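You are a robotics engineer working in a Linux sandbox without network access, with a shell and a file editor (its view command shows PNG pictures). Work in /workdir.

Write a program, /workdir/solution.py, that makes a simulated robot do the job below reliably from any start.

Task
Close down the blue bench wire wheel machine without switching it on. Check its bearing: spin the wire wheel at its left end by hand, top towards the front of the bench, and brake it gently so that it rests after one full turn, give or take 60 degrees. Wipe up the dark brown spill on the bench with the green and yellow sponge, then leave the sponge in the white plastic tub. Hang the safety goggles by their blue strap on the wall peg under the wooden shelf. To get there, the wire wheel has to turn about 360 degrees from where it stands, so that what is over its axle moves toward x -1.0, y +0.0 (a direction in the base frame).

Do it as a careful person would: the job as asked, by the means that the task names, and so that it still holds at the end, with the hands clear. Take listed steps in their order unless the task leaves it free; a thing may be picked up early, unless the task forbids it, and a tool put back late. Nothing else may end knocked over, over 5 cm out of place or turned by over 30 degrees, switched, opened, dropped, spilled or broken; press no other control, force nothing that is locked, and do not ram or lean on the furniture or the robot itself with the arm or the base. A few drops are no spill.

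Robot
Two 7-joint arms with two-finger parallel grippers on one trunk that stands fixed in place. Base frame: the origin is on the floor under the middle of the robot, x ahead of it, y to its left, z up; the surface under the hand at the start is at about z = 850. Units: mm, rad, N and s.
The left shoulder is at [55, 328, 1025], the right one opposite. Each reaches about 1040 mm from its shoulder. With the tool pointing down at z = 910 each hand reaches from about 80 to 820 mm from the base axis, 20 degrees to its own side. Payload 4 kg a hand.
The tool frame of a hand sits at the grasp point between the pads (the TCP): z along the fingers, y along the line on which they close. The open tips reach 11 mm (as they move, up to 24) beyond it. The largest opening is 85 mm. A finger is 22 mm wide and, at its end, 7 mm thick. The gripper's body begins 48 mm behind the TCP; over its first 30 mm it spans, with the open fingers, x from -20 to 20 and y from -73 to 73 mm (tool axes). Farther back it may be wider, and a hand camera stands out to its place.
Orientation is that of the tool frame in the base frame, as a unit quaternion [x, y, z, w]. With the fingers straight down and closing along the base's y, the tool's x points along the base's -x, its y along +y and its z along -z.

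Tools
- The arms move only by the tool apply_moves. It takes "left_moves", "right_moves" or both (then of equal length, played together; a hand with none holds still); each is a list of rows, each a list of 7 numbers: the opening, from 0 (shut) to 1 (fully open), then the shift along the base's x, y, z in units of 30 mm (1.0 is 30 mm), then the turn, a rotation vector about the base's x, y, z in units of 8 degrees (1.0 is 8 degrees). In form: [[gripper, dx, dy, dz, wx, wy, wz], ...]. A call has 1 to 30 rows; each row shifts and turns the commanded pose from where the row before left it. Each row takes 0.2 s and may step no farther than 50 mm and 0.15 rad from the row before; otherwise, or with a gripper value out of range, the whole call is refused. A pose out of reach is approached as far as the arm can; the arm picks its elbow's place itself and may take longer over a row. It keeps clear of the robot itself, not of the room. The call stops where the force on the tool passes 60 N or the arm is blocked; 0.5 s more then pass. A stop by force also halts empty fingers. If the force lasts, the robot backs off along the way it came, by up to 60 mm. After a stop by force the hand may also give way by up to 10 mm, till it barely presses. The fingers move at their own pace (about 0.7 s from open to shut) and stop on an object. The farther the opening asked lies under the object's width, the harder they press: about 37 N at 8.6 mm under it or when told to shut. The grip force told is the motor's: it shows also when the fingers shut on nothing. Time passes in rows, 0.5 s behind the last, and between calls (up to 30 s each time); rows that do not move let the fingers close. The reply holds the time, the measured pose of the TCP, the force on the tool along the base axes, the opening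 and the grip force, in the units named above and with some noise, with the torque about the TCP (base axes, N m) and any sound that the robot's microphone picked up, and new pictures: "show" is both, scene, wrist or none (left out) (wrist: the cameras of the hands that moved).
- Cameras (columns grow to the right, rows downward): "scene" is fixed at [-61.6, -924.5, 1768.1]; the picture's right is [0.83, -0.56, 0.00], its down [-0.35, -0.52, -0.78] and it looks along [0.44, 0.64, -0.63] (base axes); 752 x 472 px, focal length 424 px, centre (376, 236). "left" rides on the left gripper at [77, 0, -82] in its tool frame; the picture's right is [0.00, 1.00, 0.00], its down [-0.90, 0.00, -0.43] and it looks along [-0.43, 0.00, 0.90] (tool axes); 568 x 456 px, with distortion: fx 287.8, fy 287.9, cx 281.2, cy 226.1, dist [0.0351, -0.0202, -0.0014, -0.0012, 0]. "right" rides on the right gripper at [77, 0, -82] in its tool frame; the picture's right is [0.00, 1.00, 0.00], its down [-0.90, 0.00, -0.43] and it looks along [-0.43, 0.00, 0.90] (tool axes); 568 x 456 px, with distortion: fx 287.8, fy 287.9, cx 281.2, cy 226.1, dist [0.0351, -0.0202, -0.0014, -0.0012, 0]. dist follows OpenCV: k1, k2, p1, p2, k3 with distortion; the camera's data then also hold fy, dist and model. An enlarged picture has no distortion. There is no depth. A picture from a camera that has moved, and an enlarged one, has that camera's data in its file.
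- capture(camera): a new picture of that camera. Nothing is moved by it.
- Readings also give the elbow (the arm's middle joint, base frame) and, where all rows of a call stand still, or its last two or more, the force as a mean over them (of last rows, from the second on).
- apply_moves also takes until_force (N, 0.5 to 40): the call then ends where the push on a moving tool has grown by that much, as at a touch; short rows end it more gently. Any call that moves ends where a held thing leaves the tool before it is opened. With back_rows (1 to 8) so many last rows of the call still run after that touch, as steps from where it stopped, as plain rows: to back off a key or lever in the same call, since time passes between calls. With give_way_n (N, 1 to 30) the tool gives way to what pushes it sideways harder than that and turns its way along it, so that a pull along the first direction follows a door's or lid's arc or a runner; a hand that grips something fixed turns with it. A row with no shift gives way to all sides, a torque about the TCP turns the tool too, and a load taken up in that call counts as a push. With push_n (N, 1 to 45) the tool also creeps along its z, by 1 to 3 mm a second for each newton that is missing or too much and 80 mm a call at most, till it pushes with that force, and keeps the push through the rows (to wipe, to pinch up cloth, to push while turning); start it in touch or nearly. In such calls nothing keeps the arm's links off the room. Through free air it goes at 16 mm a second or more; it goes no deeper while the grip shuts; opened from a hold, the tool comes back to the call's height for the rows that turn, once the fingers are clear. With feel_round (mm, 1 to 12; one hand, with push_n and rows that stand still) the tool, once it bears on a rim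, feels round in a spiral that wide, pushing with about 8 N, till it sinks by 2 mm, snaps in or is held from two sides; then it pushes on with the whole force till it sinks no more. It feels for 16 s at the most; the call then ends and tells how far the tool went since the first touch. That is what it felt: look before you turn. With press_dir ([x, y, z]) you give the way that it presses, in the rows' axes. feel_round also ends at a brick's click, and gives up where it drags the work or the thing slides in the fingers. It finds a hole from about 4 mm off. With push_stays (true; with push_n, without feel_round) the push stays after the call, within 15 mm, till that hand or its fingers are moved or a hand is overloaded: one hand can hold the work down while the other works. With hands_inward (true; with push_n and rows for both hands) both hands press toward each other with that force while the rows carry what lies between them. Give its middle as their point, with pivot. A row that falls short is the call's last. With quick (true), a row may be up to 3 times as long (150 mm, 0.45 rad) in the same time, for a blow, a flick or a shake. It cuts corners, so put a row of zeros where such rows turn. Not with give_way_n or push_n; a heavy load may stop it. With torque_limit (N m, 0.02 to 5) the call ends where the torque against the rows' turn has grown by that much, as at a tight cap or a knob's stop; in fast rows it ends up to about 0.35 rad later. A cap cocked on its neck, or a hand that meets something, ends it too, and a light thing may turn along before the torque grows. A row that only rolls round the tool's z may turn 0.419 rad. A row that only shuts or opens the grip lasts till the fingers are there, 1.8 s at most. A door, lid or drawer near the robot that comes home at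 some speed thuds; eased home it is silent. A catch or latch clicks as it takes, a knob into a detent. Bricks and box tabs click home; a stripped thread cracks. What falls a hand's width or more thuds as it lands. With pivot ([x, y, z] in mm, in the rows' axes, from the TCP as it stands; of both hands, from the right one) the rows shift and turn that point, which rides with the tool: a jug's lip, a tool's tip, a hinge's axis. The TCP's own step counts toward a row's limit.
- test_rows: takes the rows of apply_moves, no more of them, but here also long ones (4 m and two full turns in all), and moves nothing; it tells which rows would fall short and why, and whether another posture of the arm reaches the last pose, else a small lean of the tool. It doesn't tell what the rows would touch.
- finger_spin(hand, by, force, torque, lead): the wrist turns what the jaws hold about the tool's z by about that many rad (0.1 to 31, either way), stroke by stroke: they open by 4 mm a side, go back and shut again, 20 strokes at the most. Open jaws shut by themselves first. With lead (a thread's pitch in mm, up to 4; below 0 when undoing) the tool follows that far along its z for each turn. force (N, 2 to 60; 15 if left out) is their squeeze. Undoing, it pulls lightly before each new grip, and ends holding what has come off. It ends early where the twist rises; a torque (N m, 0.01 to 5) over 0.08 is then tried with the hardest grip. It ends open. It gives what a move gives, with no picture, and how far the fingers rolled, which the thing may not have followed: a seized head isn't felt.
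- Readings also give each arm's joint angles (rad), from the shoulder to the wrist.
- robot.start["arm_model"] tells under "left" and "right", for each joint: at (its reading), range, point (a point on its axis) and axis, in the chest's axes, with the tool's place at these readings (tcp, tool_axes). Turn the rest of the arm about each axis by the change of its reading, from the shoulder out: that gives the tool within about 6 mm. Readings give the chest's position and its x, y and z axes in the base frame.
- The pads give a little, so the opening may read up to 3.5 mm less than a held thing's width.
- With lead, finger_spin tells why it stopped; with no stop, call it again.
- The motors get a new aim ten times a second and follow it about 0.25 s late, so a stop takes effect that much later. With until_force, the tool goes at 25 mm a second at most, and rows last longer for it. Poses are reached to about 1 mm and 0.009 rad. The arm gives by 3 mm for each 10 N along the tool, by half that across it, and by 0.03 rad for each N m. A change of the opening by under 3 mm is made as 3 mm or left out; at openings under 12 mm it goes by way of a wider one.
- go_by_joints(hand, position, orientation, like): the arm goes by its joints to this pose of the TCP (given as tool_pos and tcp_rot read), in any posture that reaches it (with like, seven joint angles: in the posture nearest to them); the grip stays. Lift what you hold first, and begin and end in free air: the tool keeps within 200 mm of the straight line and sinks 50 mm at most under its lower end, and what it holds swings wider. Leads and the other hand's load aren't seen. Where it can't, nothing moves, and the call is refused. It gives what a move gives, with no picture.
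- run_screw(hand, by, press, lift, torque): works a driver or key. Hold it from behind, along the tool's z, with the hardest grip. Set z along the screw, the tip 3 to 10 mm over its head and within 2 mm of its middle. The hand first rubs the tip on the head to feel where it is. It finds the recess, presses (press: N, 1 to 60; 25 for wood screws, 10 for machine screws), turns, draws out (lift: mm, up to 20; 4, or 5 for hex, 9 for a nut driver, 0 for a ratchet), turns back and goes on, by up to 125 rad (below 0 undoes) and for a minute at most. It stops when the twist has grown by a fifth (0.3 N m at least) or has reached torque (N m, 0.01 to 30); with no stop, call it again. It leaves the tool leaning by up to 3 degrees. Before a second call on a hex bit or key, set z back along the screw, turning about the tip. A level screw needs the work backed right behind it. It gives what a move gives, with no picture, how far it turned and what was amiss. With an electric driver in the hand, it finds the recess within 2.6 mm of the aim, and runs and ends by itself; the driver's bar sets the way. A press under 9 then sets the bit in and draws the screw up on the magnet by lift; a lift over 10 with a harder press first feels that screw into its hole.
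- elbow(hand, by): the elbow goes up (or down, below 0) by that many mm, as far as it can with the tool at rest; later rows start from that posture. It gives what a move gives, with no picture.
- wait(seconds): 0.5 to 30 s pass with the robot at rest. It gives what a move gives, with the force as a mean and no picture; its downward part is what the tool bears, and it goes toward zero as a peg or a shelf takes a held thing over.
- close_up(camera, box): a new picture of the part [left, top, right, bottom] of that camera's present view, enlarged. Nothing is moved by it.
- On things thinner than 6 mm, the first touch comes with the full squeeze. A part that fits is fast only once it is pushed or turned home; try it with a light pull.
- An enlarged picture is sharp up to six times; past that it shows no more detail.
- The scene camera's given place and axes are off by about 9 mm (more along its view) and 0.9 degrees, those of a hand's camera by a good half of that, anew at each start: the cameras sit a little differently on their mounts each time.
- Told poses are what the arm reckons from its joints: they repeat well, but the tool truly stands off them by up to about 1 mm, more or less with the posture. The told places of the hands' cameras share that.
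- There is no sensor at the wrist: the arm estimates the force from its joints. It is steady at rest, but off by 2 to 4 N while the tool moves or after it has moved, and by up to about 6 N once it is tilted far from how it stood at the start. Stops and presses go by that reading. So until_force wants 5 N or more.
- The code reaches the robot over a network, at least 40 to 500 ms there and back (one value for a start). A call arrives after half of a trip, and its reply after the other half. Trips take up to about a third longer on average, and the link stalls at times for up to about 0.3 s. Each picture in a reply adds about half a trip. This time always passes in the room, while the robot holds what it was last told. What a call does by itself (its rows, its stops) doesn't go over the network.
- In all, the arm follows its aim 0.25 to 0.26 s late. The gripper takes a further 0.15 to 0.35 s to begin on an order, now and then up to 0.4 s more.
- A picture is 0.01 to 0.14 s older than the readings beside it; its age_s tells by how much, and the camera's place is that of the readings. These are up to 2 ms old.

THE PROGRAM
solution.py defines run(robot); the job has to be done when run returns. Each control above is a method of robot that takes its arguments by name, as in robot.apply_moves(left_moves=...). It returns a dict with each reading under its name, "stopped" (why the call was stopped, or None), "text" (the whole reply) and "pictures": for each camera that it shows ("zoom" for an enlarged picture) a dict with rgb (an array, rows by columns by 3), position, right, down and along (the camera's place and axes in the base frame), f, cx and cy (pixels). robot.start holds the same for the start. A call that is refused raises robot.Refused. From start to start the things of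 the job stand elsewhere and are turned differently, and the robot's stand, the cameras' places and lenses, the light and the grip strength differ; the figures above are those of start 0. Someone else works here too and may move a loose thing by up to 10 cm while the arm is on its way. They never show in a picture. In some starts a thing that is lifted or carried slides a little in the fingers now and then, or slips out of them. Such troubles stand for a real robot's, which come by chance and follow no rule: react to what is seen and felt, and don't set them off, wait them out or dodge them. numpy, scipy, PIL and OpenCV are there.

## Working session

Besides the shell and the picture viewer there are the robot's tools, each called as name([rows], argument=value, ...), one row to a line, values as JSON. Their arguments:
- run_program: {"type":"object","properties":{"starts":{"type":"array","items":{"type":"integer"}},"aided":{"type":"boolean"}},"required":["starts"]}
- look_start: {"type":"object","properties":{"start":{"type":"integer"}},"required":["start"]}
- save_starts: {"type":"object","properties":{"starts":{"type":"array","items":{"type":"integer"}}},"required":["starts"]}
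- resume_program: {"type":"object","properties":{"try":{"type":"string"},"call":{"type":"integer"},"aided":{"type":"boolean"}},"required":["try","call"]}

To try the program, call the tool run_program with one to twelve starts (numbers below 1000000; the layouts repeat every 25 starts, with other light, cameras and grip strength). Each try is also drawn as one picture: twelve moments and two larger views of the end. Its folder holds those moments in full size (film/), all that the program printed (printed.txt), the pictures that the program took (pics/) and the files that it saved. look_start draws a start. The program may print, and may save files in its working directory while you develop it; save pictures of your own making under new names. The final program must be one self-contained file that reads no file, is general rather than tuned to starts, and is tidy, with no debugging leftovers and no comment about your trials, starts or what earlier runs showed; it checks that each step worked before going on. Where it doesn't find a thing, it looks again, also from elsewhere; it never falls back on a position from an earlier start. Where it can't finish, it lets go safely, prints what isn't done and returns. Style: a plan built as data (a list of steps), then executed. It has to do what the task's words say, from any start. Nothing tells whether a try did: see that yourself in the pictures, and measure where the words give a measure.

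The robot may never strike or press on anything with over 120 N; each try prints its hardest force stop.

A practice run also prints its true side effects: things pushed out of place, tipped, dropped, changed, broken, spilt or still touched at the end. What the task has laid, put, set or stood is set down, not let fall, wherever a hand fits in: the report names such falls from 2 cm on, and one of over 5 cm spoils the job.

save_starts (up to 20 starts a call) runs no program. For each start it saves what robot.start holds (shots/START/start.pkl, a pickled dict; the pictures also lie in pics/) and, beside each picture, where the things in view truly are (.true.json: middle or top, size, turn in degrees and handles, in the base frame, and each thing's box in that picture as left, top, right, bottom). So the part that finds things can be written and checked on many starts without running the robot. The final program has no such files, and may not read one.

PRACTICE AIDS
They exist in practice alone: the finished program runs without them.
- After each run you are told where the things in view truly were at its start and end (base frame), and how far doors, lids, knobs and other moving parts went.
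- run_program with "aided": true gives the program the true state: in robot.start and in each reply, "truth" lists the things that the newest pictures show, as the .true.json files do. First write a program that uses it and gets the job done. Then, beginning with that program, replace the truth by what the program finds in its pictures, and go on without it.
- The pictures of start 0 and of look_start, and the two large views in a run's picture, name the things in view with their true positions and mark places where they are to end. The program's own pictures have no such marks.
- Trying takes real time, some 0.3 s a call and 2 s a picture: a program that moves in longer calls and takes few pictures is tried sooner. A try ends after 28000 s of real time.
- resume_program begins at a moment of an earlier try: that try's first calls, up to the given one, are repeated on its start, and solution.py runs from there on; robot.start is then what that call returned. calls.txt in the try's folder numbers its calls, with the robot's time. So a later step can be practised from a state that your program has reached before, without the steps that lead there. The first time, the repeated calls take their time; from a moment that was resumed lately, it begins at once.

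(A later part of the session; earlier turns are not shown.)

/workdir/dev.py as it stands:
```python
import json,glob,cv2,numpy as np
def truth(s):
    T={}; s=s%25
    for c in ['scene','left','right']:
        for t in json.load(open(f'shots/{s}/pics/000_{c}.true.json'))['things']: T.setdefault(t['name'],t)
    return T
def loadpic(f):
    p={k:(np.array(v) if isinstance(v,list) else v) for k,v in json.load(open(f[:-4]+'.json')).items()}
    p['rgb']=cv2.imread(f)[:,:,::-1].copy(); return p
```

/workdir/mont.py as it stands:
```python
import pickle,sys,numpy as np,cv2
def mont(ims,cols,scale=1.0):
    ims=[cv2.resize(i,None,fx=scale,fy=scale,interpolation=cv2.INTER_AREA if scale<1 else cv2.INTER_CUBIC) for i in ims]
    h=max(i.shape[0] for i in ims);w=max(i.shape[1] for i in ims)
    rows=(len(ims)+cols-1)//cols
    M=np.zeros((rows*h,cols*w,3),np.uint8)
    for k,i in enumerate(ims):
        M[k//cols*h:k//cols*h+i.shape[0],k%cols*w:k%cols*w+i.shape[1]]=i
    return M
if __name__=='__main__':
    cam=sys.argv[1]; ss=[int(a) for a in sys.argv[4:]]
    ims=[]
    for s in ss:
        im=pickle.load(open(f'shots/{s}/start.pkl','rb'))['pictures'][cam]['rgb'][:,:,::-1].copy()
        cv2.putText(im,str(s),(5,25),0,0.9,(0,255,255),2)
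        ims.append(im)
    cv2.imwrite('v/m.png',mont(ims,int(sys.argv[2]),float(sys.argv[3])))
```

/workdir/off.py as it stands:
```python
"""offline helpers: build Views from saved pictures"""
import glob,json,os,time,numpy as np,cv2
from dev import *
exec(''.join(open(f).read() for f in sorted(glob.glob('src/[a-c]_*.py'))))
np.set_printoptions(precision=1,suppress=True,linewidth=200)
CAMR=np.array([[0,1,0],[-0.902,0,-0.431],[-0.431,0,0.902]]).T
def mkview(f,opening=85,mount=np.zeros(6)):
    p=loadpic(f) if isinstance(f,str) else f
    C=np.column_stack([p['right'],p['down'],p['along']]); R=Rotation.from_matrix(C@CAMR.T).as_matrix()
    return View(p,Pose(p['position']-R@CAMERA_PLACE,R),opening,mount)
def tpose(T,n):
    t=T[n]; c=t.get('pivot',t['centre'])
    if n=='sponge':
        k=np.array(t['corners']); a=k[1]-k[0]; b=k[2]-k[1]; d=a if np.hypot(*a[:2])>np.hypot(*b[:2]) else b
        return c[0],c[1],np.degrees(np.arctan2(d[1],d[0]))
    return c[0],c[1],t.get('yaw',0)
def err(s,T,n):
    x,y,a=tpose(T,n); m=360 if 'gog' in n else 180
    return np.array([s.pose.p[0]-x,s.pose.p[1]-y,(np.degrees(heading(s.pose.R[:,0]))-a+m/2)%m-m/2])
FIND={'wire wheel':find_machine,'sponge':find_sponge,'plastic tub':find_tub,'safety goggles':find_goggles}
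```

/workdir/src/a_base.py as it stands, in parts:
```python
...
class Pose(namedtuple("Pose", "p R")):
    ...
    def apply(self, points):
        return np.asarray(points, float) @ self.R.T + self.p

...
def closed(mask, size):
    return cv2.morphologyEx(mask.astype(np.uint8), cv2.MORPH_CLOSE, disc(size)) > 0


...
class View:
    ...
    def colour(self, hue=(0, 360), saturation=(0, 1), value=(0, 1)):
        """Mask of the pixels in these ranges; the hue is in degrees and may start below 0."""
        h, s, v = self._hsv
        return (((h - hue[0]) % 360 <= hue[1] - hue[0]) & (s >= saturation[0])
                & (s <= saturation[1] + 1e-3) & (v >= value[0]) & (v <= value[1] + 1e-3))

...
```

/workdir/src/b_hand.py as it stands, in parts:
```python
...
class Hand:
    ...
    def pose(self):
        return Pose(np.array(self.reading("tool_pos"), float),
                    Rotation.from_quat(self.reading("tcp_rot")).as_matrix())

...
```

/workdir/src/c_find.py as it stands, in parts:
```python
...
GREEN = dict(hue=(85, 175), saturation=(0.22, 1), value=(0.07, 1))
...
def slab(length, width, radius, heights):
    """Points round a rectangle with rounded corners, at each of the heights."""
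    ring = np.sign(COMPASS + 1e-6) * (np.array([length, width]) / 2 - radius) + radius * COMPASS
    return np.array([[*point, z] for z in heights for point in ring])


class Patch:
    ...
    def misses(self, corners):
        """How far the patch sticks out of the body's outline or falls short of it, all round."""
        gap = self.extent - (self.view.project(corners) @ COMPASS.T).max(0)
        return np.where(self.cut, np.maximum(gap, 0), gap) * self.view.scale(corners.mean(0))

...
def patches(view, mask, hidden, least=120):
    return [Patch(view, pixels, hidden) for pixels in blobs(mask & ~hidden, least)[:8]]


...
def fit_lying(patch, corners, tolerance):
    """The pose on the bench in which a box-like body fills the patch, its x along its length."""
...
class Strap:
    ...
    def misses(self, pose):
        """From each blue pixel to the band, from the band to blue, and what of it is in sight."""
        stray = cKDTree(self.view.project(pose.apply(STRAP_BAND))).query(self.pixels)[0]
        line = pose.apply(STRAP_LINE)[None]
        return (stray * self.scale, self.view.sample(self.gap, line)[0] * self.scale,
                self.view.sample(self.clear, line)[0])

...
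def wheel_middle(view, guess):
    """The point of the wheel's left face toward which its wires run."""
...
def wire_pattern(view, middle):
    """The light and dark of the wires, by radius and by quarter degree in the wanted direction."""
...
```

```bash
cd /workdir && grep -n "" runs/010_start0/log.txt | sed -n 1,85p | cut -c1-210
```

```text
1:== STEP look over the bench
2: 1 t1 ap r [ 373.7 -335.5 1229.5] F [-0.1  0.1 -0.3] w 85.2 g 0.1 q [ 1.8 -0.2  1.4  1.3  0.3  1.9  2.9]  
3: 2 t10 go r [ 379.8 -334.6 1230.1] F [-0.7 -0.7  0.5] w 85.2 g 0.2 q [ 0.1  0.   0.1  1.2 -0.   1.9  0. ]  
4: 3 capture {'camera': 'right'}
5: 4 t12 ap r [ 530.2 -199.4 1249.1] F [ 3.1 -1.5 -0.2] w 85.2 g 0.2 q [ 0.3  0.1 -0.1  1.3  0.2  1.3 -0.4]  
6: 5 capture {'camera': 'right'}
7: 6 t17 go r [ 370.2 -169.5 1150.3] F [0.8 0.4 0.4] w 85.2 g 0.0 q [ 0.4  0.1 -0.1  1.4  0.   1.6  0.7]  
8: 7 t18 ap r [ 369.4 -170.8 1079.5] F [-0.4  1.2  0.1] w 85.2 g 0.1 q [ 0.4  0.1 -0.1  1.7  0.   1.4  0.7]  
9: 8 capture {'camera': 'right'}
10: 9 t20 ap r [ 369.4 -170.6 1230.2] F [ 0.8  0.8 -0.2] w 85.2 g 0.0 q [ 0.4  0.1 -0.1  1.1  0.   1.9  0.7]  
11: 10 t23 go r [ 310.  -480.3 1230.4] F [0.6 0.8 0.5] w 85.2 g 0.1 q [-0.5 -0.   0.1  1.3  0.   1.9  0. ]  
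12:# find_mount  (array([-1.7, -1.9,  6.4]), array([ 0. , -0.1, -0.4]))
13: 11 t26 ap l [ 374.   335.6 1230.7] F [ 0.5 -0.4 -1.1] w 85.2 g 0.0 q [-2.  -0.3 -1.5  1.2 -0.3  1.9 -2.7]  
14: 12 t35 go l [ 380.2  334.9 1230.5] F [ 0.5  1.2 -0.2] w 85.2 g 0.0 q [-0.2  0.1 -0.2  1.2  0.   1.9  0. ]  
15: 13 capture {'camera': 'left'}
16: 14 t37 ap l [ 530.4  199.5 1249.5] F [-0.8  0.5 -1.9] w 85.2 g 0.0 q [ 0.1  0.1 -0.4  1.2  0.3  1.3 -0.4]  
17: 15 capture {'camera': 'left'}
18: 16 t41 go l [ 369.6  170.1 1150.2] F [ 0.6  0.4 -0.5] w 85.2 g 0.0 q [ 0.4  0.1 -0.1  1.4  0.   1.6  0.7]  
19: 17 t42 ap l [ 370.6  170.  1080. ] F [ 0.6  0.2 -1.2] w 85.2 g 0.0 q [ 0.4  0.1 -0.1  1.6  0.   1.4  0.7]  
20: 18 capture {'camera': 'left'}
21: 19 t44 ap l [ 370.8  170.1 1230.1] F [-0.4  0.  -0.9] w 85.2 g 0.2 q [ 0.4  0.1 -0.1  1.1  0.   1.9  0.7]  
22: 20 t47 go l [ 310.2  480.1 1230.3] F [-0.6 -0.5 -1.7] w 85.2 g 0.1 q [-0.5 -0.   0.1  1.3  0.   1.9  0. ]  
23:# find_mount  (array([ 2.8,  2.4, -3.7]), array([-0.2,  0.4,  0.1]))
24:# best_sighting find_machine [ 701.1 -351.3  980. ] yaw 0 trust 0.91 None
25:# best_sighting find_spill [ 372.3 -323.8  850. ] yaw 0 trust 0.96 [72.3 93.7]
26:# best_sighting find_sponge [ 281.8 -116.7  850. ] yaw 25 trust 0.88 (90, 60, 32)
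27:# best_sighting find_tub [353.5 243.9 850. ] yaw 98 trust 0.95 None
28:# best_sighting find_goggles [ 333.9 -630.1  850. ] yaw 9 trust 0.92 None
29:== END True turn 0.0 peg None
30:== STEP spin the wire wheel through one turn and brake it
31: 21 t61 ap r [ 310.4 -480.  1230.4] F [0.8 0.3 1.3] w 0.0 g 29.8 q [-0.5 -0.   0.1  1.3  0.   1.9  0. ]  
32: 22 t63 go r [ 432.1 -415.4 1190.6] F [ 0.9 -0.4  0.7] w 0.0 g 29.9 q [-0.3 -0.1  0.   1.6 -0.   1.2  0. ]  
33: 23 t67 go r [ 552.6 -351.6 1149.7] F [ 2.4 -1.4 -0.1] w 0.0 g 29.2 q [-0.1 -0.1 -0.1  1.9 -0.2  0.5  0.2]  
34: 24 t67 ap r [ 552.4 -351.5 1114.5] F [ 2.7 -1.5  0.3] w 0.0 g 29.5 q [-0.1 -0.1 -0.   2.  -0.2  0.3  0.3]  
35: 25 t71 go l [ 382.4  344.7 1210.4] F [-1.1  1.3 -2.2] w 85.2 g 0.0 q [ 0.5 -0.1  0.   1.6  0.6  1.6 -1. ]  
36: 26 t74 go l [ 455.9  208.4 1190. ] F [-1.5  1.3 -4.8] w 85.2 g 0.1 q [ 0.9  0.  -0.1  1.9  1.2  1.3 -1.5]  
37: 27 t82 go l [ 528.4   73.3 1170. ] F [ 0.1  1.3 -2.1] w 85.2 g 0.0 q [ 0.7  0.  -0.   2.3 -0.8 -0.6  0.9]  
38: 28 t89 go l [ 600.8  -61.9 1149.6] F [-0.5  0.   0.3] w 85.2 g 0.1 q [ 0.2  0.5 -0.   1.7  1.4 -1.  -1. ]  
39: 29 t91 ap l [ 600.3  -63.  1017.8] F [-0.4  1.5 -1.1] w 85.2 g 0.0 q [ 0.2  0.7 -0.   1.8  1.2 -1.1 -0.6]  
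40: 30 capture {'camera': 'left'}
41: 31 close_up {'camera': 'left', 'box': [196, 50, 345, 200]}
42:# wheel_middle  [ 698.3 -341.3  981.8]
43: 32 t92 ap r [ 617.9 -351.2 1054.5] F [ 3.8 -1.6  0.8] w 0.0 g 29.9 q [-0.1  0.2 -0.   2.  -0.2  0.1  0.3]  
44: 33 t94 ap r [ 630.8 -350.9 1042.5] F [ 2.7 -1.4  2.3] w 0.0 g 26.9 q [-0.1  0.2 -0.1  2.  -0.3  0.1  0.3] {'until_force': 6.0} stopped in row 6 (right hand): the force on the tool changed by as much as was 
45: 34 t95 ap r [ 617.5 -350.9 1053.6] F [ 4.8 -3.6  0.5] w 0.0 g 29.3 q [-0.1  0.2 -0.   2.  -0.2  0.1  0.3]  
46: 35 close_up {'camera': 'left', 'box': [196, 50, 345, 200]}
47:# wheel_middle  [ 698.4 -341.3  981.7]
48:# turn_of_pattern  (359.0, np.float64(9.812632170177416))
49: 36 t96 ap r [ 637.3 -350.7 1049.3] F [-3.  -1.6  4.6] w 0.0 g 26.7 q [-0.1  0.2 -0.1  2.  -0.3  0.1  0.3]  
50: 37 t97 ap r [ 595.8 -351.5 1000.1] F [ 4.1 -0.9 -1. ] w 0.0 g 29.8 q [-0.3  0.2 -0.3  2.2 -0.3 -0.1  0.4] {'quick': True} 
51: 38 t98 ap r [ 584.8 -351.4 1009.2] F [ 3.8 -2.3 -1.9] w 0.0 g 29.6 q [-0.4  0.2 -0.3  2.2 -0.3 -0.1  0.3]  
52: 39 t99 ap r [ 620.4 -351.6 1052.7] F [ 3.3 -1.3 -1. ] w 0.0 g 30.1 q [-0.2  0.2 -0.1  2.  -0.3  0.1  0.3]  
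53: 40 close_up {'camera': 'left', 'box': [196, 50, 345, 200]}
54:# wheel_middle  [ 698.2 -341.3  981.3]
55:# turn_of_pattern  (50.0, np.float64(2.4141624190400965))
56: 41 t100 ap r [ 636.9 -350.9 1049.7] F [-2.3 -2.3  5.2] w 0.0 g 26.9 q [-0.1  0.2 -0.   2.  -0.2  0.1  0.3]  
57: 42 t101 ap r [ 593.3 -351.2  995.8] F [ 3.  -2.8 -0.5] w 0.0 g 29.4 q [-0.3  0.2 -0.3  2.2 -0.2 -0.1  0.3] {'quick': True} 
58: 43 t102 ap r [ 581.3 -351.4 1005.4] F [ 3.1 -3.6  0. ] w 0.0 g 29.8 q [-0.3  0.2 -0.3  2.2 -0.2 -0.1  0.3]  
59: 44 t103 ap r [ 621.  -351.6 1052.5] F [ 2.5 -1.3 -1. ] w 0.0 g 29.7 q [-0.2  0.2 -0.1  2.  -0.2  0.1  0.3]  
60: 45 close_up {'camera': 'left', 'box': [196, 50, 345, 200]}
61:# wheel_middle  [ 697.8 -341.3  982.1]
62:# turn_of_pattern  (69.0, np.float64(1.0155010684502963))
63: 46 t105 ap l [ 600.6  -62.4 1150.3] F [ 0.2  0.3 -0.6] w 85.2 g 0.0 q [ 0.2  0.5 -0.1  1.7  1.4 -1.  -1. ]  
64: 47 t106 ap l [ 653.8 -103.9 1150.1] F [0.2 1.2 0.6] w 85.2 g 0.0 q [ 0.2  0.7 -0.1  1.3  1.5 -1.1 -1.1]  
65: 48 t108 ap l [ 653.5 -104.2  984.4] F [0.1 1.  0.7] w 85.2 g 0.1 q [ 0.2  1.  -0.1  1.4  1.4 -1.2 -0.7]  
66: 49 capture {'camera': 'left'}
67: 50 close_up {'camera': 'left', 'box': [184, 51, 361, 217]}
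68:# wheel_middle  [ 698.3 -341.3  981.6]
69:# turn_of_pattern  (136.0, np.float64(1.134429782105836))
70: 51 t110 ap l [ 653.7 -104.  1150.2] F [ 0.6  0.8 -0.6] w 85.2 g 0.0 q [ 0.2  0.7 -0.1  1.3  1.5 -1.1 -1.1]  
71: 52 t111 ap l [ 575.   -99.6 1149.7] F [ 0.2  0.9 -1. ] w 85.2 g 0.0 q [ 0.4  0.4 -0.1  1.8  1.4 -0.7 -1. ]  
72: 53 t113 ap l [ 574.4 -100.6 1041.2] F [0.  0.1 0.1] w 85.2 g 0.1 q [ 0.4  0.6 -0.   1.9  1.  -0.8 -0.6]  
73: 54 capture {'camera': 'left'}
74: 55 close_up {'camera': 'left', 'box': [197, 44, 349, 208]}
75:# wheel_middle  [ 697.3 -341.3  982.7]
76:# turn_of_pattern  (73.75, np.float64(1.0217029385015437))
77:!! TROUBLE Traceback (most recent call last):
78:  File "solution.py", line 1328, in carry_out
79:    step.action(job)
80:    ~~~~~~~~~~~^^^^^
81:  File "solution.py", line 970, in spin_wheel
82:    to_go = 360 - watch.read()
83:                  ~~~~~~~~~~^^
84:  File "solution.py", line 936, in read
85:    self._take_post()
```

```bash
cd /workdir && wc -l src/* dbg.py; ls runs/010_start0/pics/*zoom.png | head -6; cat > t5.py <<'E'
from off import *
from mont import mont
fs=sorted(glob.glob('runs/010_start0/pics/*zoom.png'))[:6]
m=np.r_[2.8,2.4,-3.7,np.radians([-0.2,0.4,0.1])]
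V=[mkview(f,85,m) for f in fs]
C=[wheel_middle(v,np.array([701,-341.3,980.])) for v in V]
W=[wire_pattern(v,c) for v,c in zip(V,C)]
top=mont([v.rgb[:,:,::-1] for v in V[1:4]],3,1.0)
rows=[np.repeat(np.clip(128+50*np.roll(w,-int(a*4),1),0,255).astype(np.uint8)[...,None],3,2).repeat(3,0) for w,a in zip(W,[0,-1,49,119,119,119])]
out=np.zeros((top.shape[0]+90*6,max(1440,top.shape[1]),3),np.uint8); out[:top.shape[0],:top.shape[1]]=top
for i,r in enumerate(rows): out[top.shape[0]+90*i:top.shape[0]+90*i+84,:1440]=r
cv2.imwrite('v/m.png',out)
E
python t5.py
```

```text
  274 src/a_base.py
  197 src/b_hand.py
  328 src/c_find.py
  540 src/d_steps.py
   53 dbg.py
 1392 total
runs/010_start0/pics/042_zoom.png
runs/010_start0/pics/047_zoom.png
runs/010_start0/pics/052_zoom.png
runs/010_start0/pics/058_zoom.png
runs/010_start0/pics/064_zoom.png
runs/010_start0/pics/070_zoom.png
```

View /workdir/v/m.png

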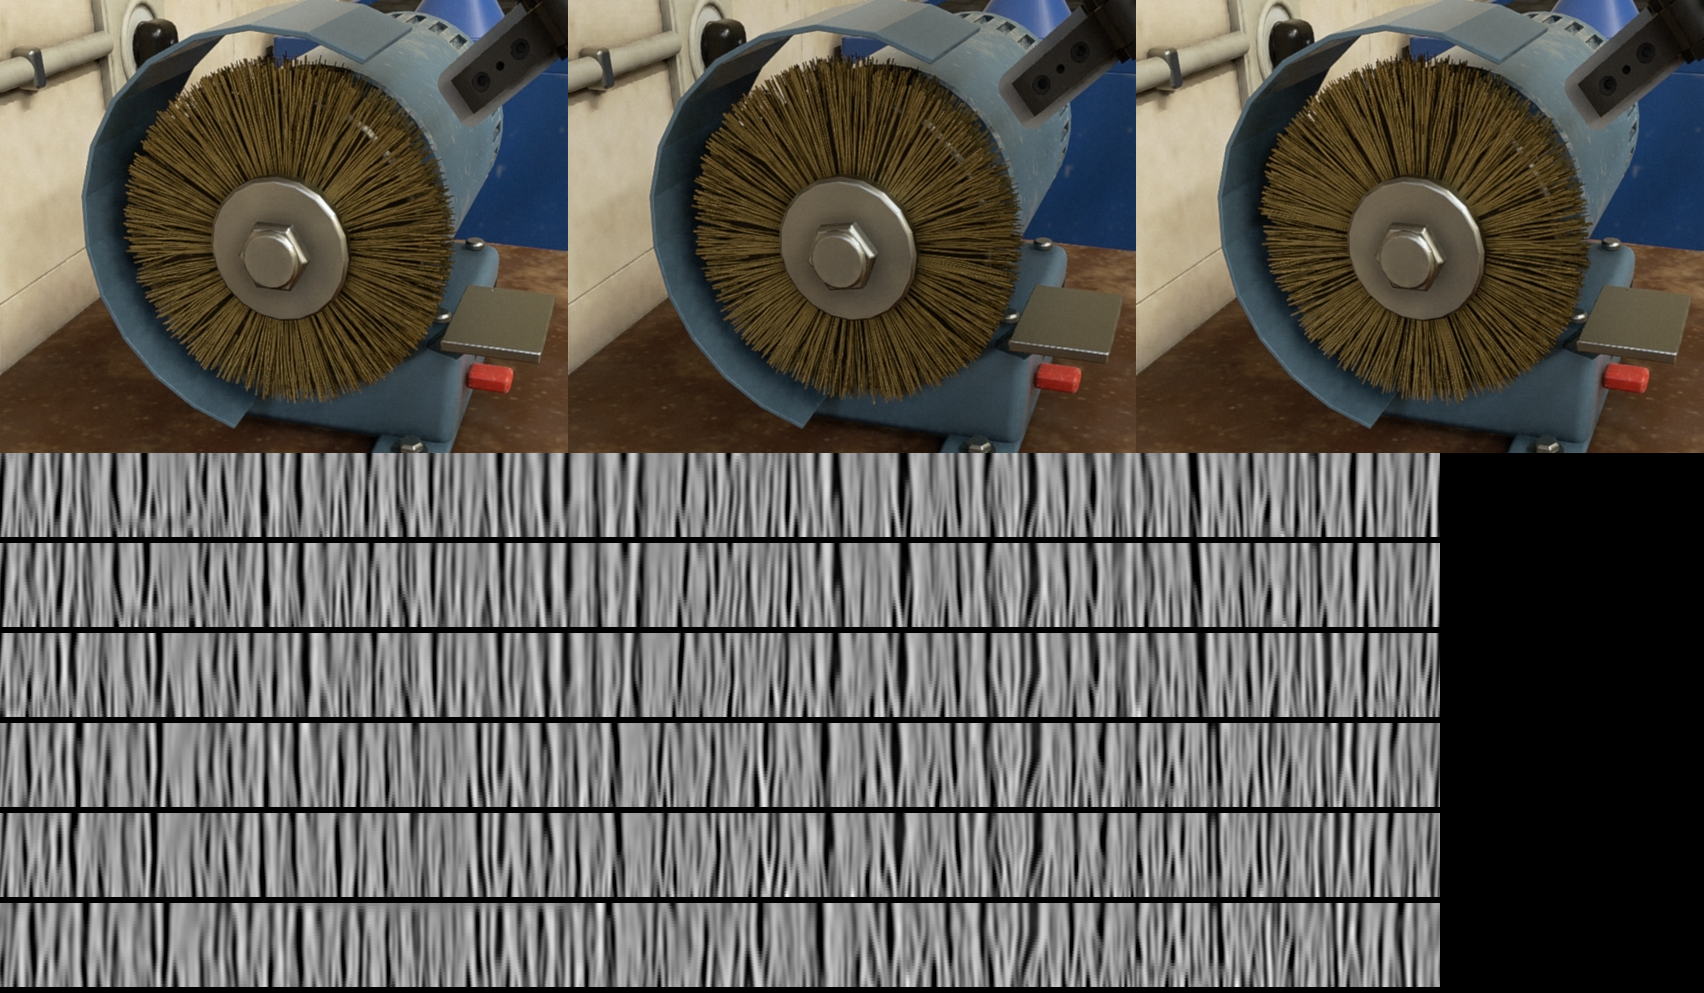

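```bash
cd /workdir && awk '/== STEP wipe/{f=1} f' runs/010_start0/log.txt | head -75 | cut -c1-200; echo ....; awk '/== STEP hang/{f=1} f' runs/010_start0/log.txt | head -22 | cut -c1-200
```

```text
== STEP wipe up the spill with the sponge
 128 t302 ap r [ 310.4 -480.  1230.3] F [ 1.2 -0.2  0.5] w 85.2 g 0.1 q [-0.4 -0.   0.1  1.3  0.   1.9  0. ]  
 129 t303 ap l [ 309.8  479.4 1230. ] F [ 0.1  1.  -0.7] w 85.2 g 0.1 q [-0.2 -0.   0.3  1.3  0.   1.9  0. ]  
 130 t306 go r [ 296.4 -298.3 1145. ] F [0.7 0.4 0.1] w 85.2 g 0.0 q [ 0.2 -0.2  0.   1.7  0.   1.6 -0.2]  
 131 t308 go r [ 281.5 -116.  1059.2] F [ 0.2  0.7 -0.7] w 85.2 g 0.0 q [ 0.6  0.  -0.1  1.8  0.   1.3 -0.3]  
 132 t309 ap r [ 282.5 -117.   972.6] F [0.2 1.1 0.4] w 85.2 g 0.0 q [ 0.6  0.1 -0.2  2.   0.   1.  -0.3]  
 133 capture {'camera': 'right'}
# best_sighting find_sponge [ 281.2 -116.5  850. ] yaw 25 trust 0.72 (90, 60, 32)
 134 t310 ap r [ 280.8 -116.6  972.1] F [-1.1  0.1  0.1] w 85.2 g 0.0 q [ 0.6  0.1 -0.2  2.   0.   1.  -0.4]  
 135 t312 ap r [ 280.6 -116.9  971.8] F [-0.4  0.7  1.3] w 78.4 g 0.1 q [ 0.6  0.1 -0.2  2.   0.   1.  -0.4]  
 136 t316 ap r [ 280.3 -117.1  880.6] F [2.1 0.  1. ] w 78.4 g 0.1 q [ 0.6  0.3 -0.2  2.2  0.1  0.7 -0.4] {'until_force': 8.0} 
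 137 t317 ap r [ 280.9 -116.2  883.5] F [ 1.9 -0.4  7.5] w 38.8 g 9.8 q [ 0.6  0.3 -0.2  2.2  0.1  0.7 -0.4]  
 138 t319 ap r [ 280.7 -117.8  968.9] F [0.2 0.  0.6] w 38.0 g 6.8 q [ 0.6  0.1 -0.2  2.   0.   1.  -0.4]  
 139 t320 ap r [ 279.8 -117.8 1060.3] F [ 0.8  1.2 -0.9] w 38.0 g 6.7 q [ 0.6  0.  -0.2  1.8  0.   1.3 -0.3]  
 140 t324 go r [ 330.3 -342.  1059.9] F [ 2.5 -0.1  1.2] w 38.0 g 7.7 q [ 0.  -0.1  0.1  1.9  0.   1.3 -1.5]  
 141 t326 ap r [ 329.4 -341.5  929. ] F [0.2 0.1 1.2] w 38.0 g 8.0 q [ 0.   0.1  0.1  2.2 -0.   0.9 -1.5]  
 142 t329 ap r [ 331.6 -341.4  887.6] F [-0.7  0.6  3.8] w 38.4 g 8.1 q [-0.1  0.2 -0.   2.3 -0.   0.7 -1.5] {'until_force': 5.0} stopped in row 11 (right hand): the force on the tool changed by as mu
 143 t335 ap r [ 335.2 -305.1  881.3] F [5.2 0.6 6.3] w 38.4 g 9.5 q [ 0.1  0.2  0.   2.3 -0.   0.7 -1.7] {'push_n': 8.0} 
 144 t338 ap r [ 334.9 -340.7  881. ] F [ 3.7 -0.5  6.2] w 38.4 g 9.8 q [ 0.   0.2  0.1  2.3 -0.   0.6 -1.5] {'push_n': 8.0} 
 145 t339 ap r [ 325.  -341.4  925.7] F [ 0.1 -0.1 -2.3] w 38.0 g 7.6 q [ 0.   0.1  0.1  2.2 -0.   0.9 -1.5]  
 146 t341 ap r [ 371.7 -239.2 1065.2] F [ 0.3 -0.1 -0.5] w 38.0 g 7.2 q [ 0.2  0.1 -0.1  1.7 -0.   1.4 -1.8]  
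 147 capture {'camera': 'right'}
# stain_left  0.0
== END True turn 49.0 peg None
== STEP leave the sponge in the tub
 148 t342 ap l [ 309.8  479.7 1229.9] F [ 0.9  1.2 -0.2] w 85.2 g 0.1 q [-0.2 -0.   0.3  1.3  0.   1.9  0. ]  
 149 t346 go r [ 350.   -22.6 1062.4] F [-0.1 -1.2 -0.8] w 38.0 g 7.5 q [ 0.7  0.3 -0.1  1.5  0.   1.4 -0.7]  
 150 t351 go r [ 327.9  193.4 1059.8] F [ 1.2  0.3 -0.7] w 38.0 g 7.3 q [ 1.1  0.7 -0.   0.8  0.   1.6  0.6]  
 151 t352 ap r [353.6 243.7 964.5] F [0.5 0.4 0. ] w 38.0 g 6.8 q [ 1.1  0.9 -0.   0.7  0.   1.5  0.6]  
 152 capture {'camera': 'right'}
# best_sighting find_tub [356.6 244.2 850. ] yaw 98 trust 0.51 None
 153 t353 ap r [356.7 244.2 965.9] F [-0.1  1.5  0.8] w 38.0 g 7.2 q [ 1.1  0.9 -0.   0.7  0.   1.6  0.6]  
 154 t358 ap r [357.6 245.1 891.8] F [0.8 0.  3.6] w 38.4 g 8.6 q [ 1.1  0.9 -0.   0.9  0.   1.3  0.6] {'until_force': 5.0} stopped in row 18 (right hand): the force on the tool changed by as much as 
 155 t359 ap r [356.2 244.1 890.1] F [-0.5 -0.9  0.7] w 70.4 g 0.2 q [ 1.1  0.9 -0.   0.9  0.   1.3  0.6]  
 156 t360 ap r [356.5 243.9 966.8] F [-0.2 -0.4 -0.2] w 70.4 g 0.1 q [ 1.1  0.9 -0.   0.7  0.   1.6  0.6]  
 157 t361 ap r [357.  244.3 966. ] F [-0.1  1.   0. ] w 85.2 g 0.0 q [ 1.1  0.9 -0.   0.7  0.   1.6  0.6]  
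 158 t362 ap r [ 332.7  195.9 1049.4] F [1.3 0.3 1.4] w 85.2 g 0.1 q [ 1.1  0.7 -0.   0.8  0.   1.6  0.6]  
 159 capture {'camera': 'right'}
# best_sighting find_sponge None
# best_sighting find_tub [357.2 244.1 850. ] yaw 98 trust 0.67 None
!! TROUBLE Traceback (most recent call last):
  File "solution.py", line 1328, in carry_out
    step.action(job)
    ~~~~~~~~~~~^^^^^
  File "solution.py", line 1147, in stow_sponge
    raise Trouble("the sponge is not seen in the tub")
<run_path>.Trouble: the sponge is not seen in the tub

 160 t365 ap r [ 266.    65.1 1231.2] F [-0.1  1.   1.1] w 85.2 g 0.1 q [ 1.1  0.4 -0.1  0.8  0.   2.   0.6]  
 161 t367 go r [ 288.4 -207.8 1230.5] F [2.  0.4 1. ] w 85.2 g 0.1 q [ 0.4 -0.1 -0.   1.4  0.   1.9  0.1]  
 162 t370 go r [ 310.4 -480.1 1230. ] F [0.8 0.8 1.2] w 85.2 g 0.0 q [-0.2 -0.   0.3  1.3  0.   1.9  0. ]  
 163 t371 ap r [ 310.4 -479.8 1230. ] F [0.7 0.7 1.2] w 85.2 g 0.2 q [-0.2 -0.   0.3  1.3  0.   1.9  0. ]  
 164 t372 ap l [ 310.2  480.3 1230.2] F [-0.3  0.9 -1.5] w 85.2 g 0.0 q [-0.2 -0.   0.3  1.3  0.   1.9  0. ]  
 165 t373 ap l [ 310.2  480.3 1230.2] F [-0.3  0.9 -1.4] w 85.2 g 0.1 q [-0.2 -0.   0.3  1.3  0.   1.9  0. ]  
 166 t374 ap l [ 310.2  480.3 1230.2] F [-0.4  0.9 -1.4] w 85.2 g 0.1 q [-0.2 -0.   0.3  1.3  0.   1.9  0. ]  
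 167 t375 ap l [ 309.6  479.6 1229.7] F [ 1.   1.7 -0.2] w 85.2 g 0.1 q [-0.2 -0.   0.3  1.3  0.   1.9  0. ]  
 168 t376 ap r [ 379.3 -334.9 1230.5] F [ 1.4 -0.8  0.2] w 85.2 g 0.0 q [0.  0.  0.1 1.2 0.  1.9 0. ]  
 169 capture {'camera': 'right'}
# best_sighting find_sponge None
 170 t378 ap r [ 529.5 -199.4 1249. ] F [ 1.4 -2.9 -0.6] w 85.2 g 0.0 q [ 0.3  0.1 -0.1  1.2  0.2  1.3 -0.4]  
 171 capture {'camera': 'right'}
# best_sighting find_sponge None
 172 t383 go r [ 370.  -170.2 1150.3] F [1.3 1.7 0.5] w 85.2 g 0.1 q [ 0.4  0.1 -0.1  1.4  0.   1.6  0.7]  
 173 t384 ap r [ 369.3 -169.5 1079.8] F [0.3 1.  0.6] w 85.2 g 0.0 q [ 0.4  0.1 -0.1  1.6  0.   1.4  0.7]  
 174 capture {'camera': 'right'}
# best_sighting find_sponge None
 175 t385 ap r [ 369.5 -170.1 1150.2] F [ 0.6 -0.3  0.5] w 85.2 g 0.1 q [ 0.4  0.1 -0.1  1.4  0.   1.6  0.7]  
 176 t388 ap r [ 479.8 -480.3 1199.3] F [ 1.7 -0.7 -1.5] w 85.2 g 0.1 q [-0.1  0.   0.4  1.4 -0.2  1.3  0.5]  
 177 capture {'camera': 'right'}
# best_sighting find_sponge None
 178 t391 ap r [ 299.8 -560.  1150.6] F [1.3 0.6 0. ] w 85.2 g 0.1 q [-0.2 -0.1  0.5  1.6  0.1  1.4  0. ]  
 179 capture {'camera': 'right'}
# best_sighting find_sponge None
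 180 t395 ap r [ 330.1 -101.2 1150.8] F [-0.4 -0.7  0. ] w 85.2 g 0.0 q [ 0.3 -0.1 -0.4  1.6  0.1  1.3 -0.4]  
 181 capture {'camera': 'right'}
....
== STEP hang the goggles on the peg
 357 t592 ap l [ 310.   479.3 1229.9] F [ 0.   1.4 -1.4] w 85.2 g 0.0 q [-0.3 -0.   0.2  1.3  0.   1.9  0. ]  
 358 t595 go r [ 391.5 -458.3 1239.9] F [ 2.5  0.4 -0.9] w 85.2 g 0.0 q [ 0.2 -0.1  0.1  1.5  0.5  1.5 -0.8]  
 359 t598 go r [ 474.2 -436.8 1251.2] F [5.5 0.1 0.3] w 85.2 g 0.0 q [ 0.5 -0.2  0.1  1.9  1.1  1.2 -1.3]  
 360 t606 go r [ 556.4 -415.5 1260.8] F [ 4.2 -3.5  1. ] w 85.2 g 0.1 q [ 0.1 -0.2  0.   2.2 -1.  -0.4  1.1]  
 361 t613 go r [ 638.8 -394.4 1271.8] F [ 6.7 -4.8 -0.4] w 85.2 g 0.0 q [-0.5  0.2  0.1  2.   1.1 -1.  -0.9]  
 362 capture {'camera': 'right'}
# find_peg  None
REFUSED go_by_joints it found no way there; nothing moved
!! TROUBLE  joints is None else (on_line, joints)))
    ~~~~~~~~~~~~~~~~~~^^^^^^^^^^^^^^^^^^^^^^^^^^^^^^^^^^^^^^^^^^^^^^^^^^^^^^^^^^^
  File "solution.py", line 436, in _go_by_joints
    self._call("go_by_joints", hand=self.name, position=pose.p.tolist(), like=joints.tolist(),
    ~~~~~~~~~~^^^^^^^^^^^^^^^^^^^^^^^^^^^^^^^^^^^^^^^^^^^^^^^^^^^^^^^^^^^^^^^^^^^^^^^^^^^^^^^^
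               orientation=Rotation.from_matrix(pose.R).as_quat().tolist())
               ^^^^^^^^^^^^^^^^^^^^^^^^^^^^^^^^^^^^^^^^^^^^^^^^^^^^^^^^^^^^
  File "solution.py", line 368, in _call
    raise Trouble(f"{tool} was refused: {refusal}") from None
<run_path>.Trouble: go_by_joints was refused: it found no way there; nothing moved

 363 t621 go r [ 557.1 -415.  1261.3] F [ 7.4 -3.   0.7] w 85.2 g 0.0 q [ 0.1 -0.2  0.   2.2 -1.  -0.5  1.1]  
 364 t628 go r [ 474.7 -436.8 1250.5] F [ 4.1 -0.6  0.1] w 85.2 g 0.0 q [ 0.4 -0.2 -0.   1.9  1.1  1.1 -1.3]  
```

```bash
cd /workdir && ls runs/010_start0/pics | grep png | awk -F_ '$1>160' | tr '\n' ' '; python - <<'E'
import glob,json,cv2,numpy as np
from mont import mont
fs=sorted(glob.glob('runs/010_start0/pics/*_right.png'))
sel=[]
for f in fs:
    p=np.array(json.load(open(f[:-4]+'.json'))['position'])
    sel.append((f,p))
pick=[f for f,p in sel if abs(p[2]-1131)<3][:1]+[f for f,p in sel if abs(p[2]-1147)<3][:1]+[f for f,p in sel if p[2]>1340 and p[0]>540][:1]
print(pick)
cv2.imwrite('v/m.png',mont([cv2.imread(f) for f in pick],3))
E
```

```text
164_right.png 179_right.png 185_right.png 192_right.png 203_right.png 205_right.png 209_right.png 212_right.png 214_right.png 216_right.png 218_right.png 220_right.png 225_left.png 229_left.png 231_left.png 235_left.png 237_left.png 242_left.png 244_left.png 248_left.png 250_left.png 254_left.png 256_left.png 260_left.png 262_left.png 273_left.png 275_left.png 279_left.png 281_left.png 285_left.png 288_left.png 292_left.png 294_left.png 298_left.png 300_left.png 304_left.png 306_left.png 317_left.png 319_left.png 323_left.png 325_left.png 329_left.png 331_left.png 335_left.png 337_left.png 342_left.png 344_left.png 348_left.png 350_left.png 360_left.png 362_left.png 367_left.png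 369_left.png 373_left.png 375_left.png 379_left.png 381_left.png 385_left.png 387_left.png 391_left.png 393_left.png 405_right.png 421_right.png 436_right.png 451_right.png 466_right.png ['runs/010_start0/pics/192_right.png', 'runs/010_start0/pics/179_right.png', 'runs/010_start0/pics/006_right.png']
```

View /workdir/v/m.png

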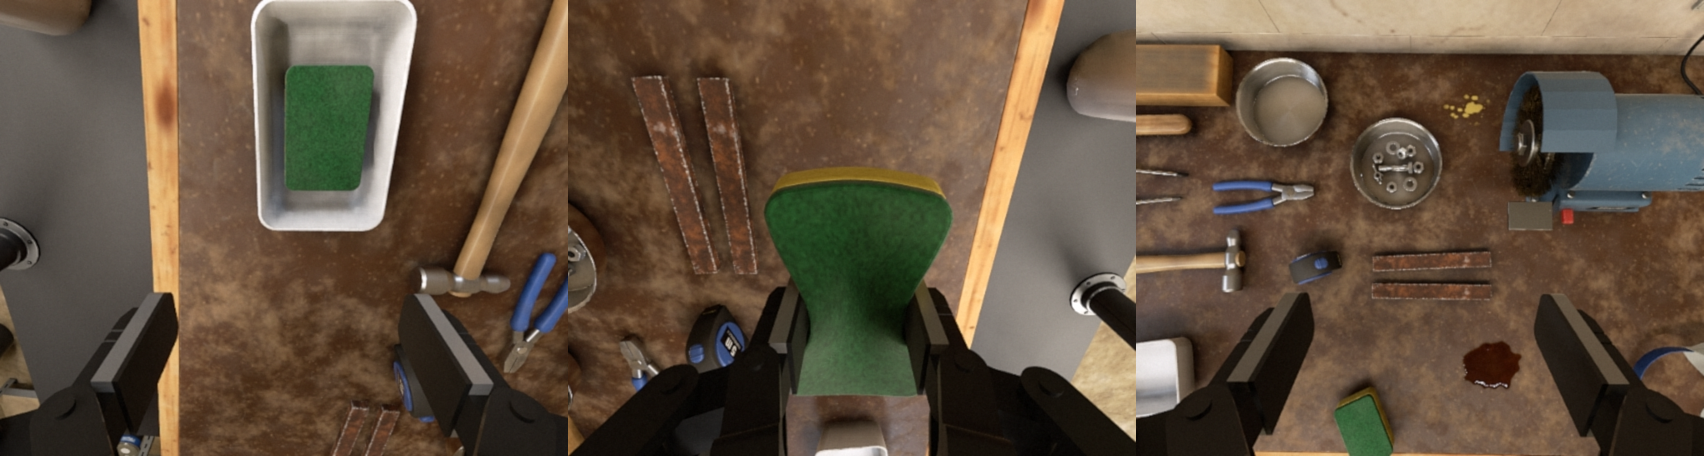

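```bash
cd /workdir && python - <<'E'
from off import *
m=np.r_[-1.7,-1.9,6.4,np.radians([0,-0.1,-0.4])]
for f in ['192','164']:
    v=mkview(f'runs/010_start0/pics/{f}_right.png',85,m)
    green = closed(view:=v.colour(**GREEN), 5)
    for patch in patches(v, green, v.hidden):
        for hs in [(26,32),(30,36),(34,38)]:
            c=slab(90,60,7,hs); s=fit_lying(patch,c,2.5)
            print(f,hs,len(patch.pixels),s and (s.pose.p,s.trust,patch.misses(s.pose.apply(c))))
E
```

```text
192 (26, 32) 10212 (array([359.1, 244.7, 850. ]), 0.0, array([ 1.5,  3.9,  4.2,  4.5,  4.5,  4.3,  4.3,  5.4,  5.2,  4.6,  3.9,  2.7,  1.4,  4.7,  4. ,  3.1,  1.9,  0.2, -0.6,  1.2,  1.4,  1.4,  1.5,  1.5]))
192 (30, 36) 10212 (array([358.5, 244.4, 850. ]), 0.6149791540558553, array([ 1.3,  3.1,  3.2,  3.3,  3.2,  3. ,  3. ,  3.8,  3.7,  3.3,  2.8,  1.8,  1. ,  3.8,  3.3,  2.6,  1.6,  0.2, -0.4,  1.1,  1.2,  1.2,  1.3,  1.3]))
192 (34, 38) 10212 (array([358.2, 244.2, 850. ]), 0.6790215940857753, array([ 1.2,  2.7,  2.7,  2.7,  2.6,  2.3,  2.4,  3.1,  3. ,  2.6,  2.2,  1.5,  0.8,  3.4,  2.9,  2.3,  1.4,  0.1, -0.3,  0.9,  1.1,  1.1,  1.1,  1.2]))
164 (26, 32) 13548 (array([ 281.2, -116.6,  850. ]), 0.7159030233893242, array([ 2.4,  1.6,  2.1,  2.1,  2.3,  1.9,  1.6,  2. ,  2.2,  1.8,  1.9,  1.6,  1.7,  2. ,  2.1,  1.8,  0.9,  0.4, -0.4, -0. ,  0.7,  1.6,  2.2,  2.4]))
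164 (30, 36) 13548 (array([ 282.1, -116.3,  850. ]), 0.8654645577022166, array([ 1.6,  0.5,  0.8,  0.6,  0.7,  0.3,  0.1,  0.4,  0.6,  0.5,  0.7,  0.7,  0.9,  1.1,  1.3,  1.1,  0.3, -0. , -0.6, -0.5,  0.1,  0.9,  1.3,  1.6]))
164 (34, 38) 13548 (array([ 282.9, -115.9,  850. ]), 0.9219380557306979, array([ 1.1,  0.1,  0.2,  0.1,  0.2, -0.2, -0.4, -0.1,  0.1, -0.1,  0.3,  0.3,  0.5,  0.6,  0.7,  0.5, -0.1, -0.3, -0.7, -0.7, -0.3,  0.3,  0.7,  0.9]))
```

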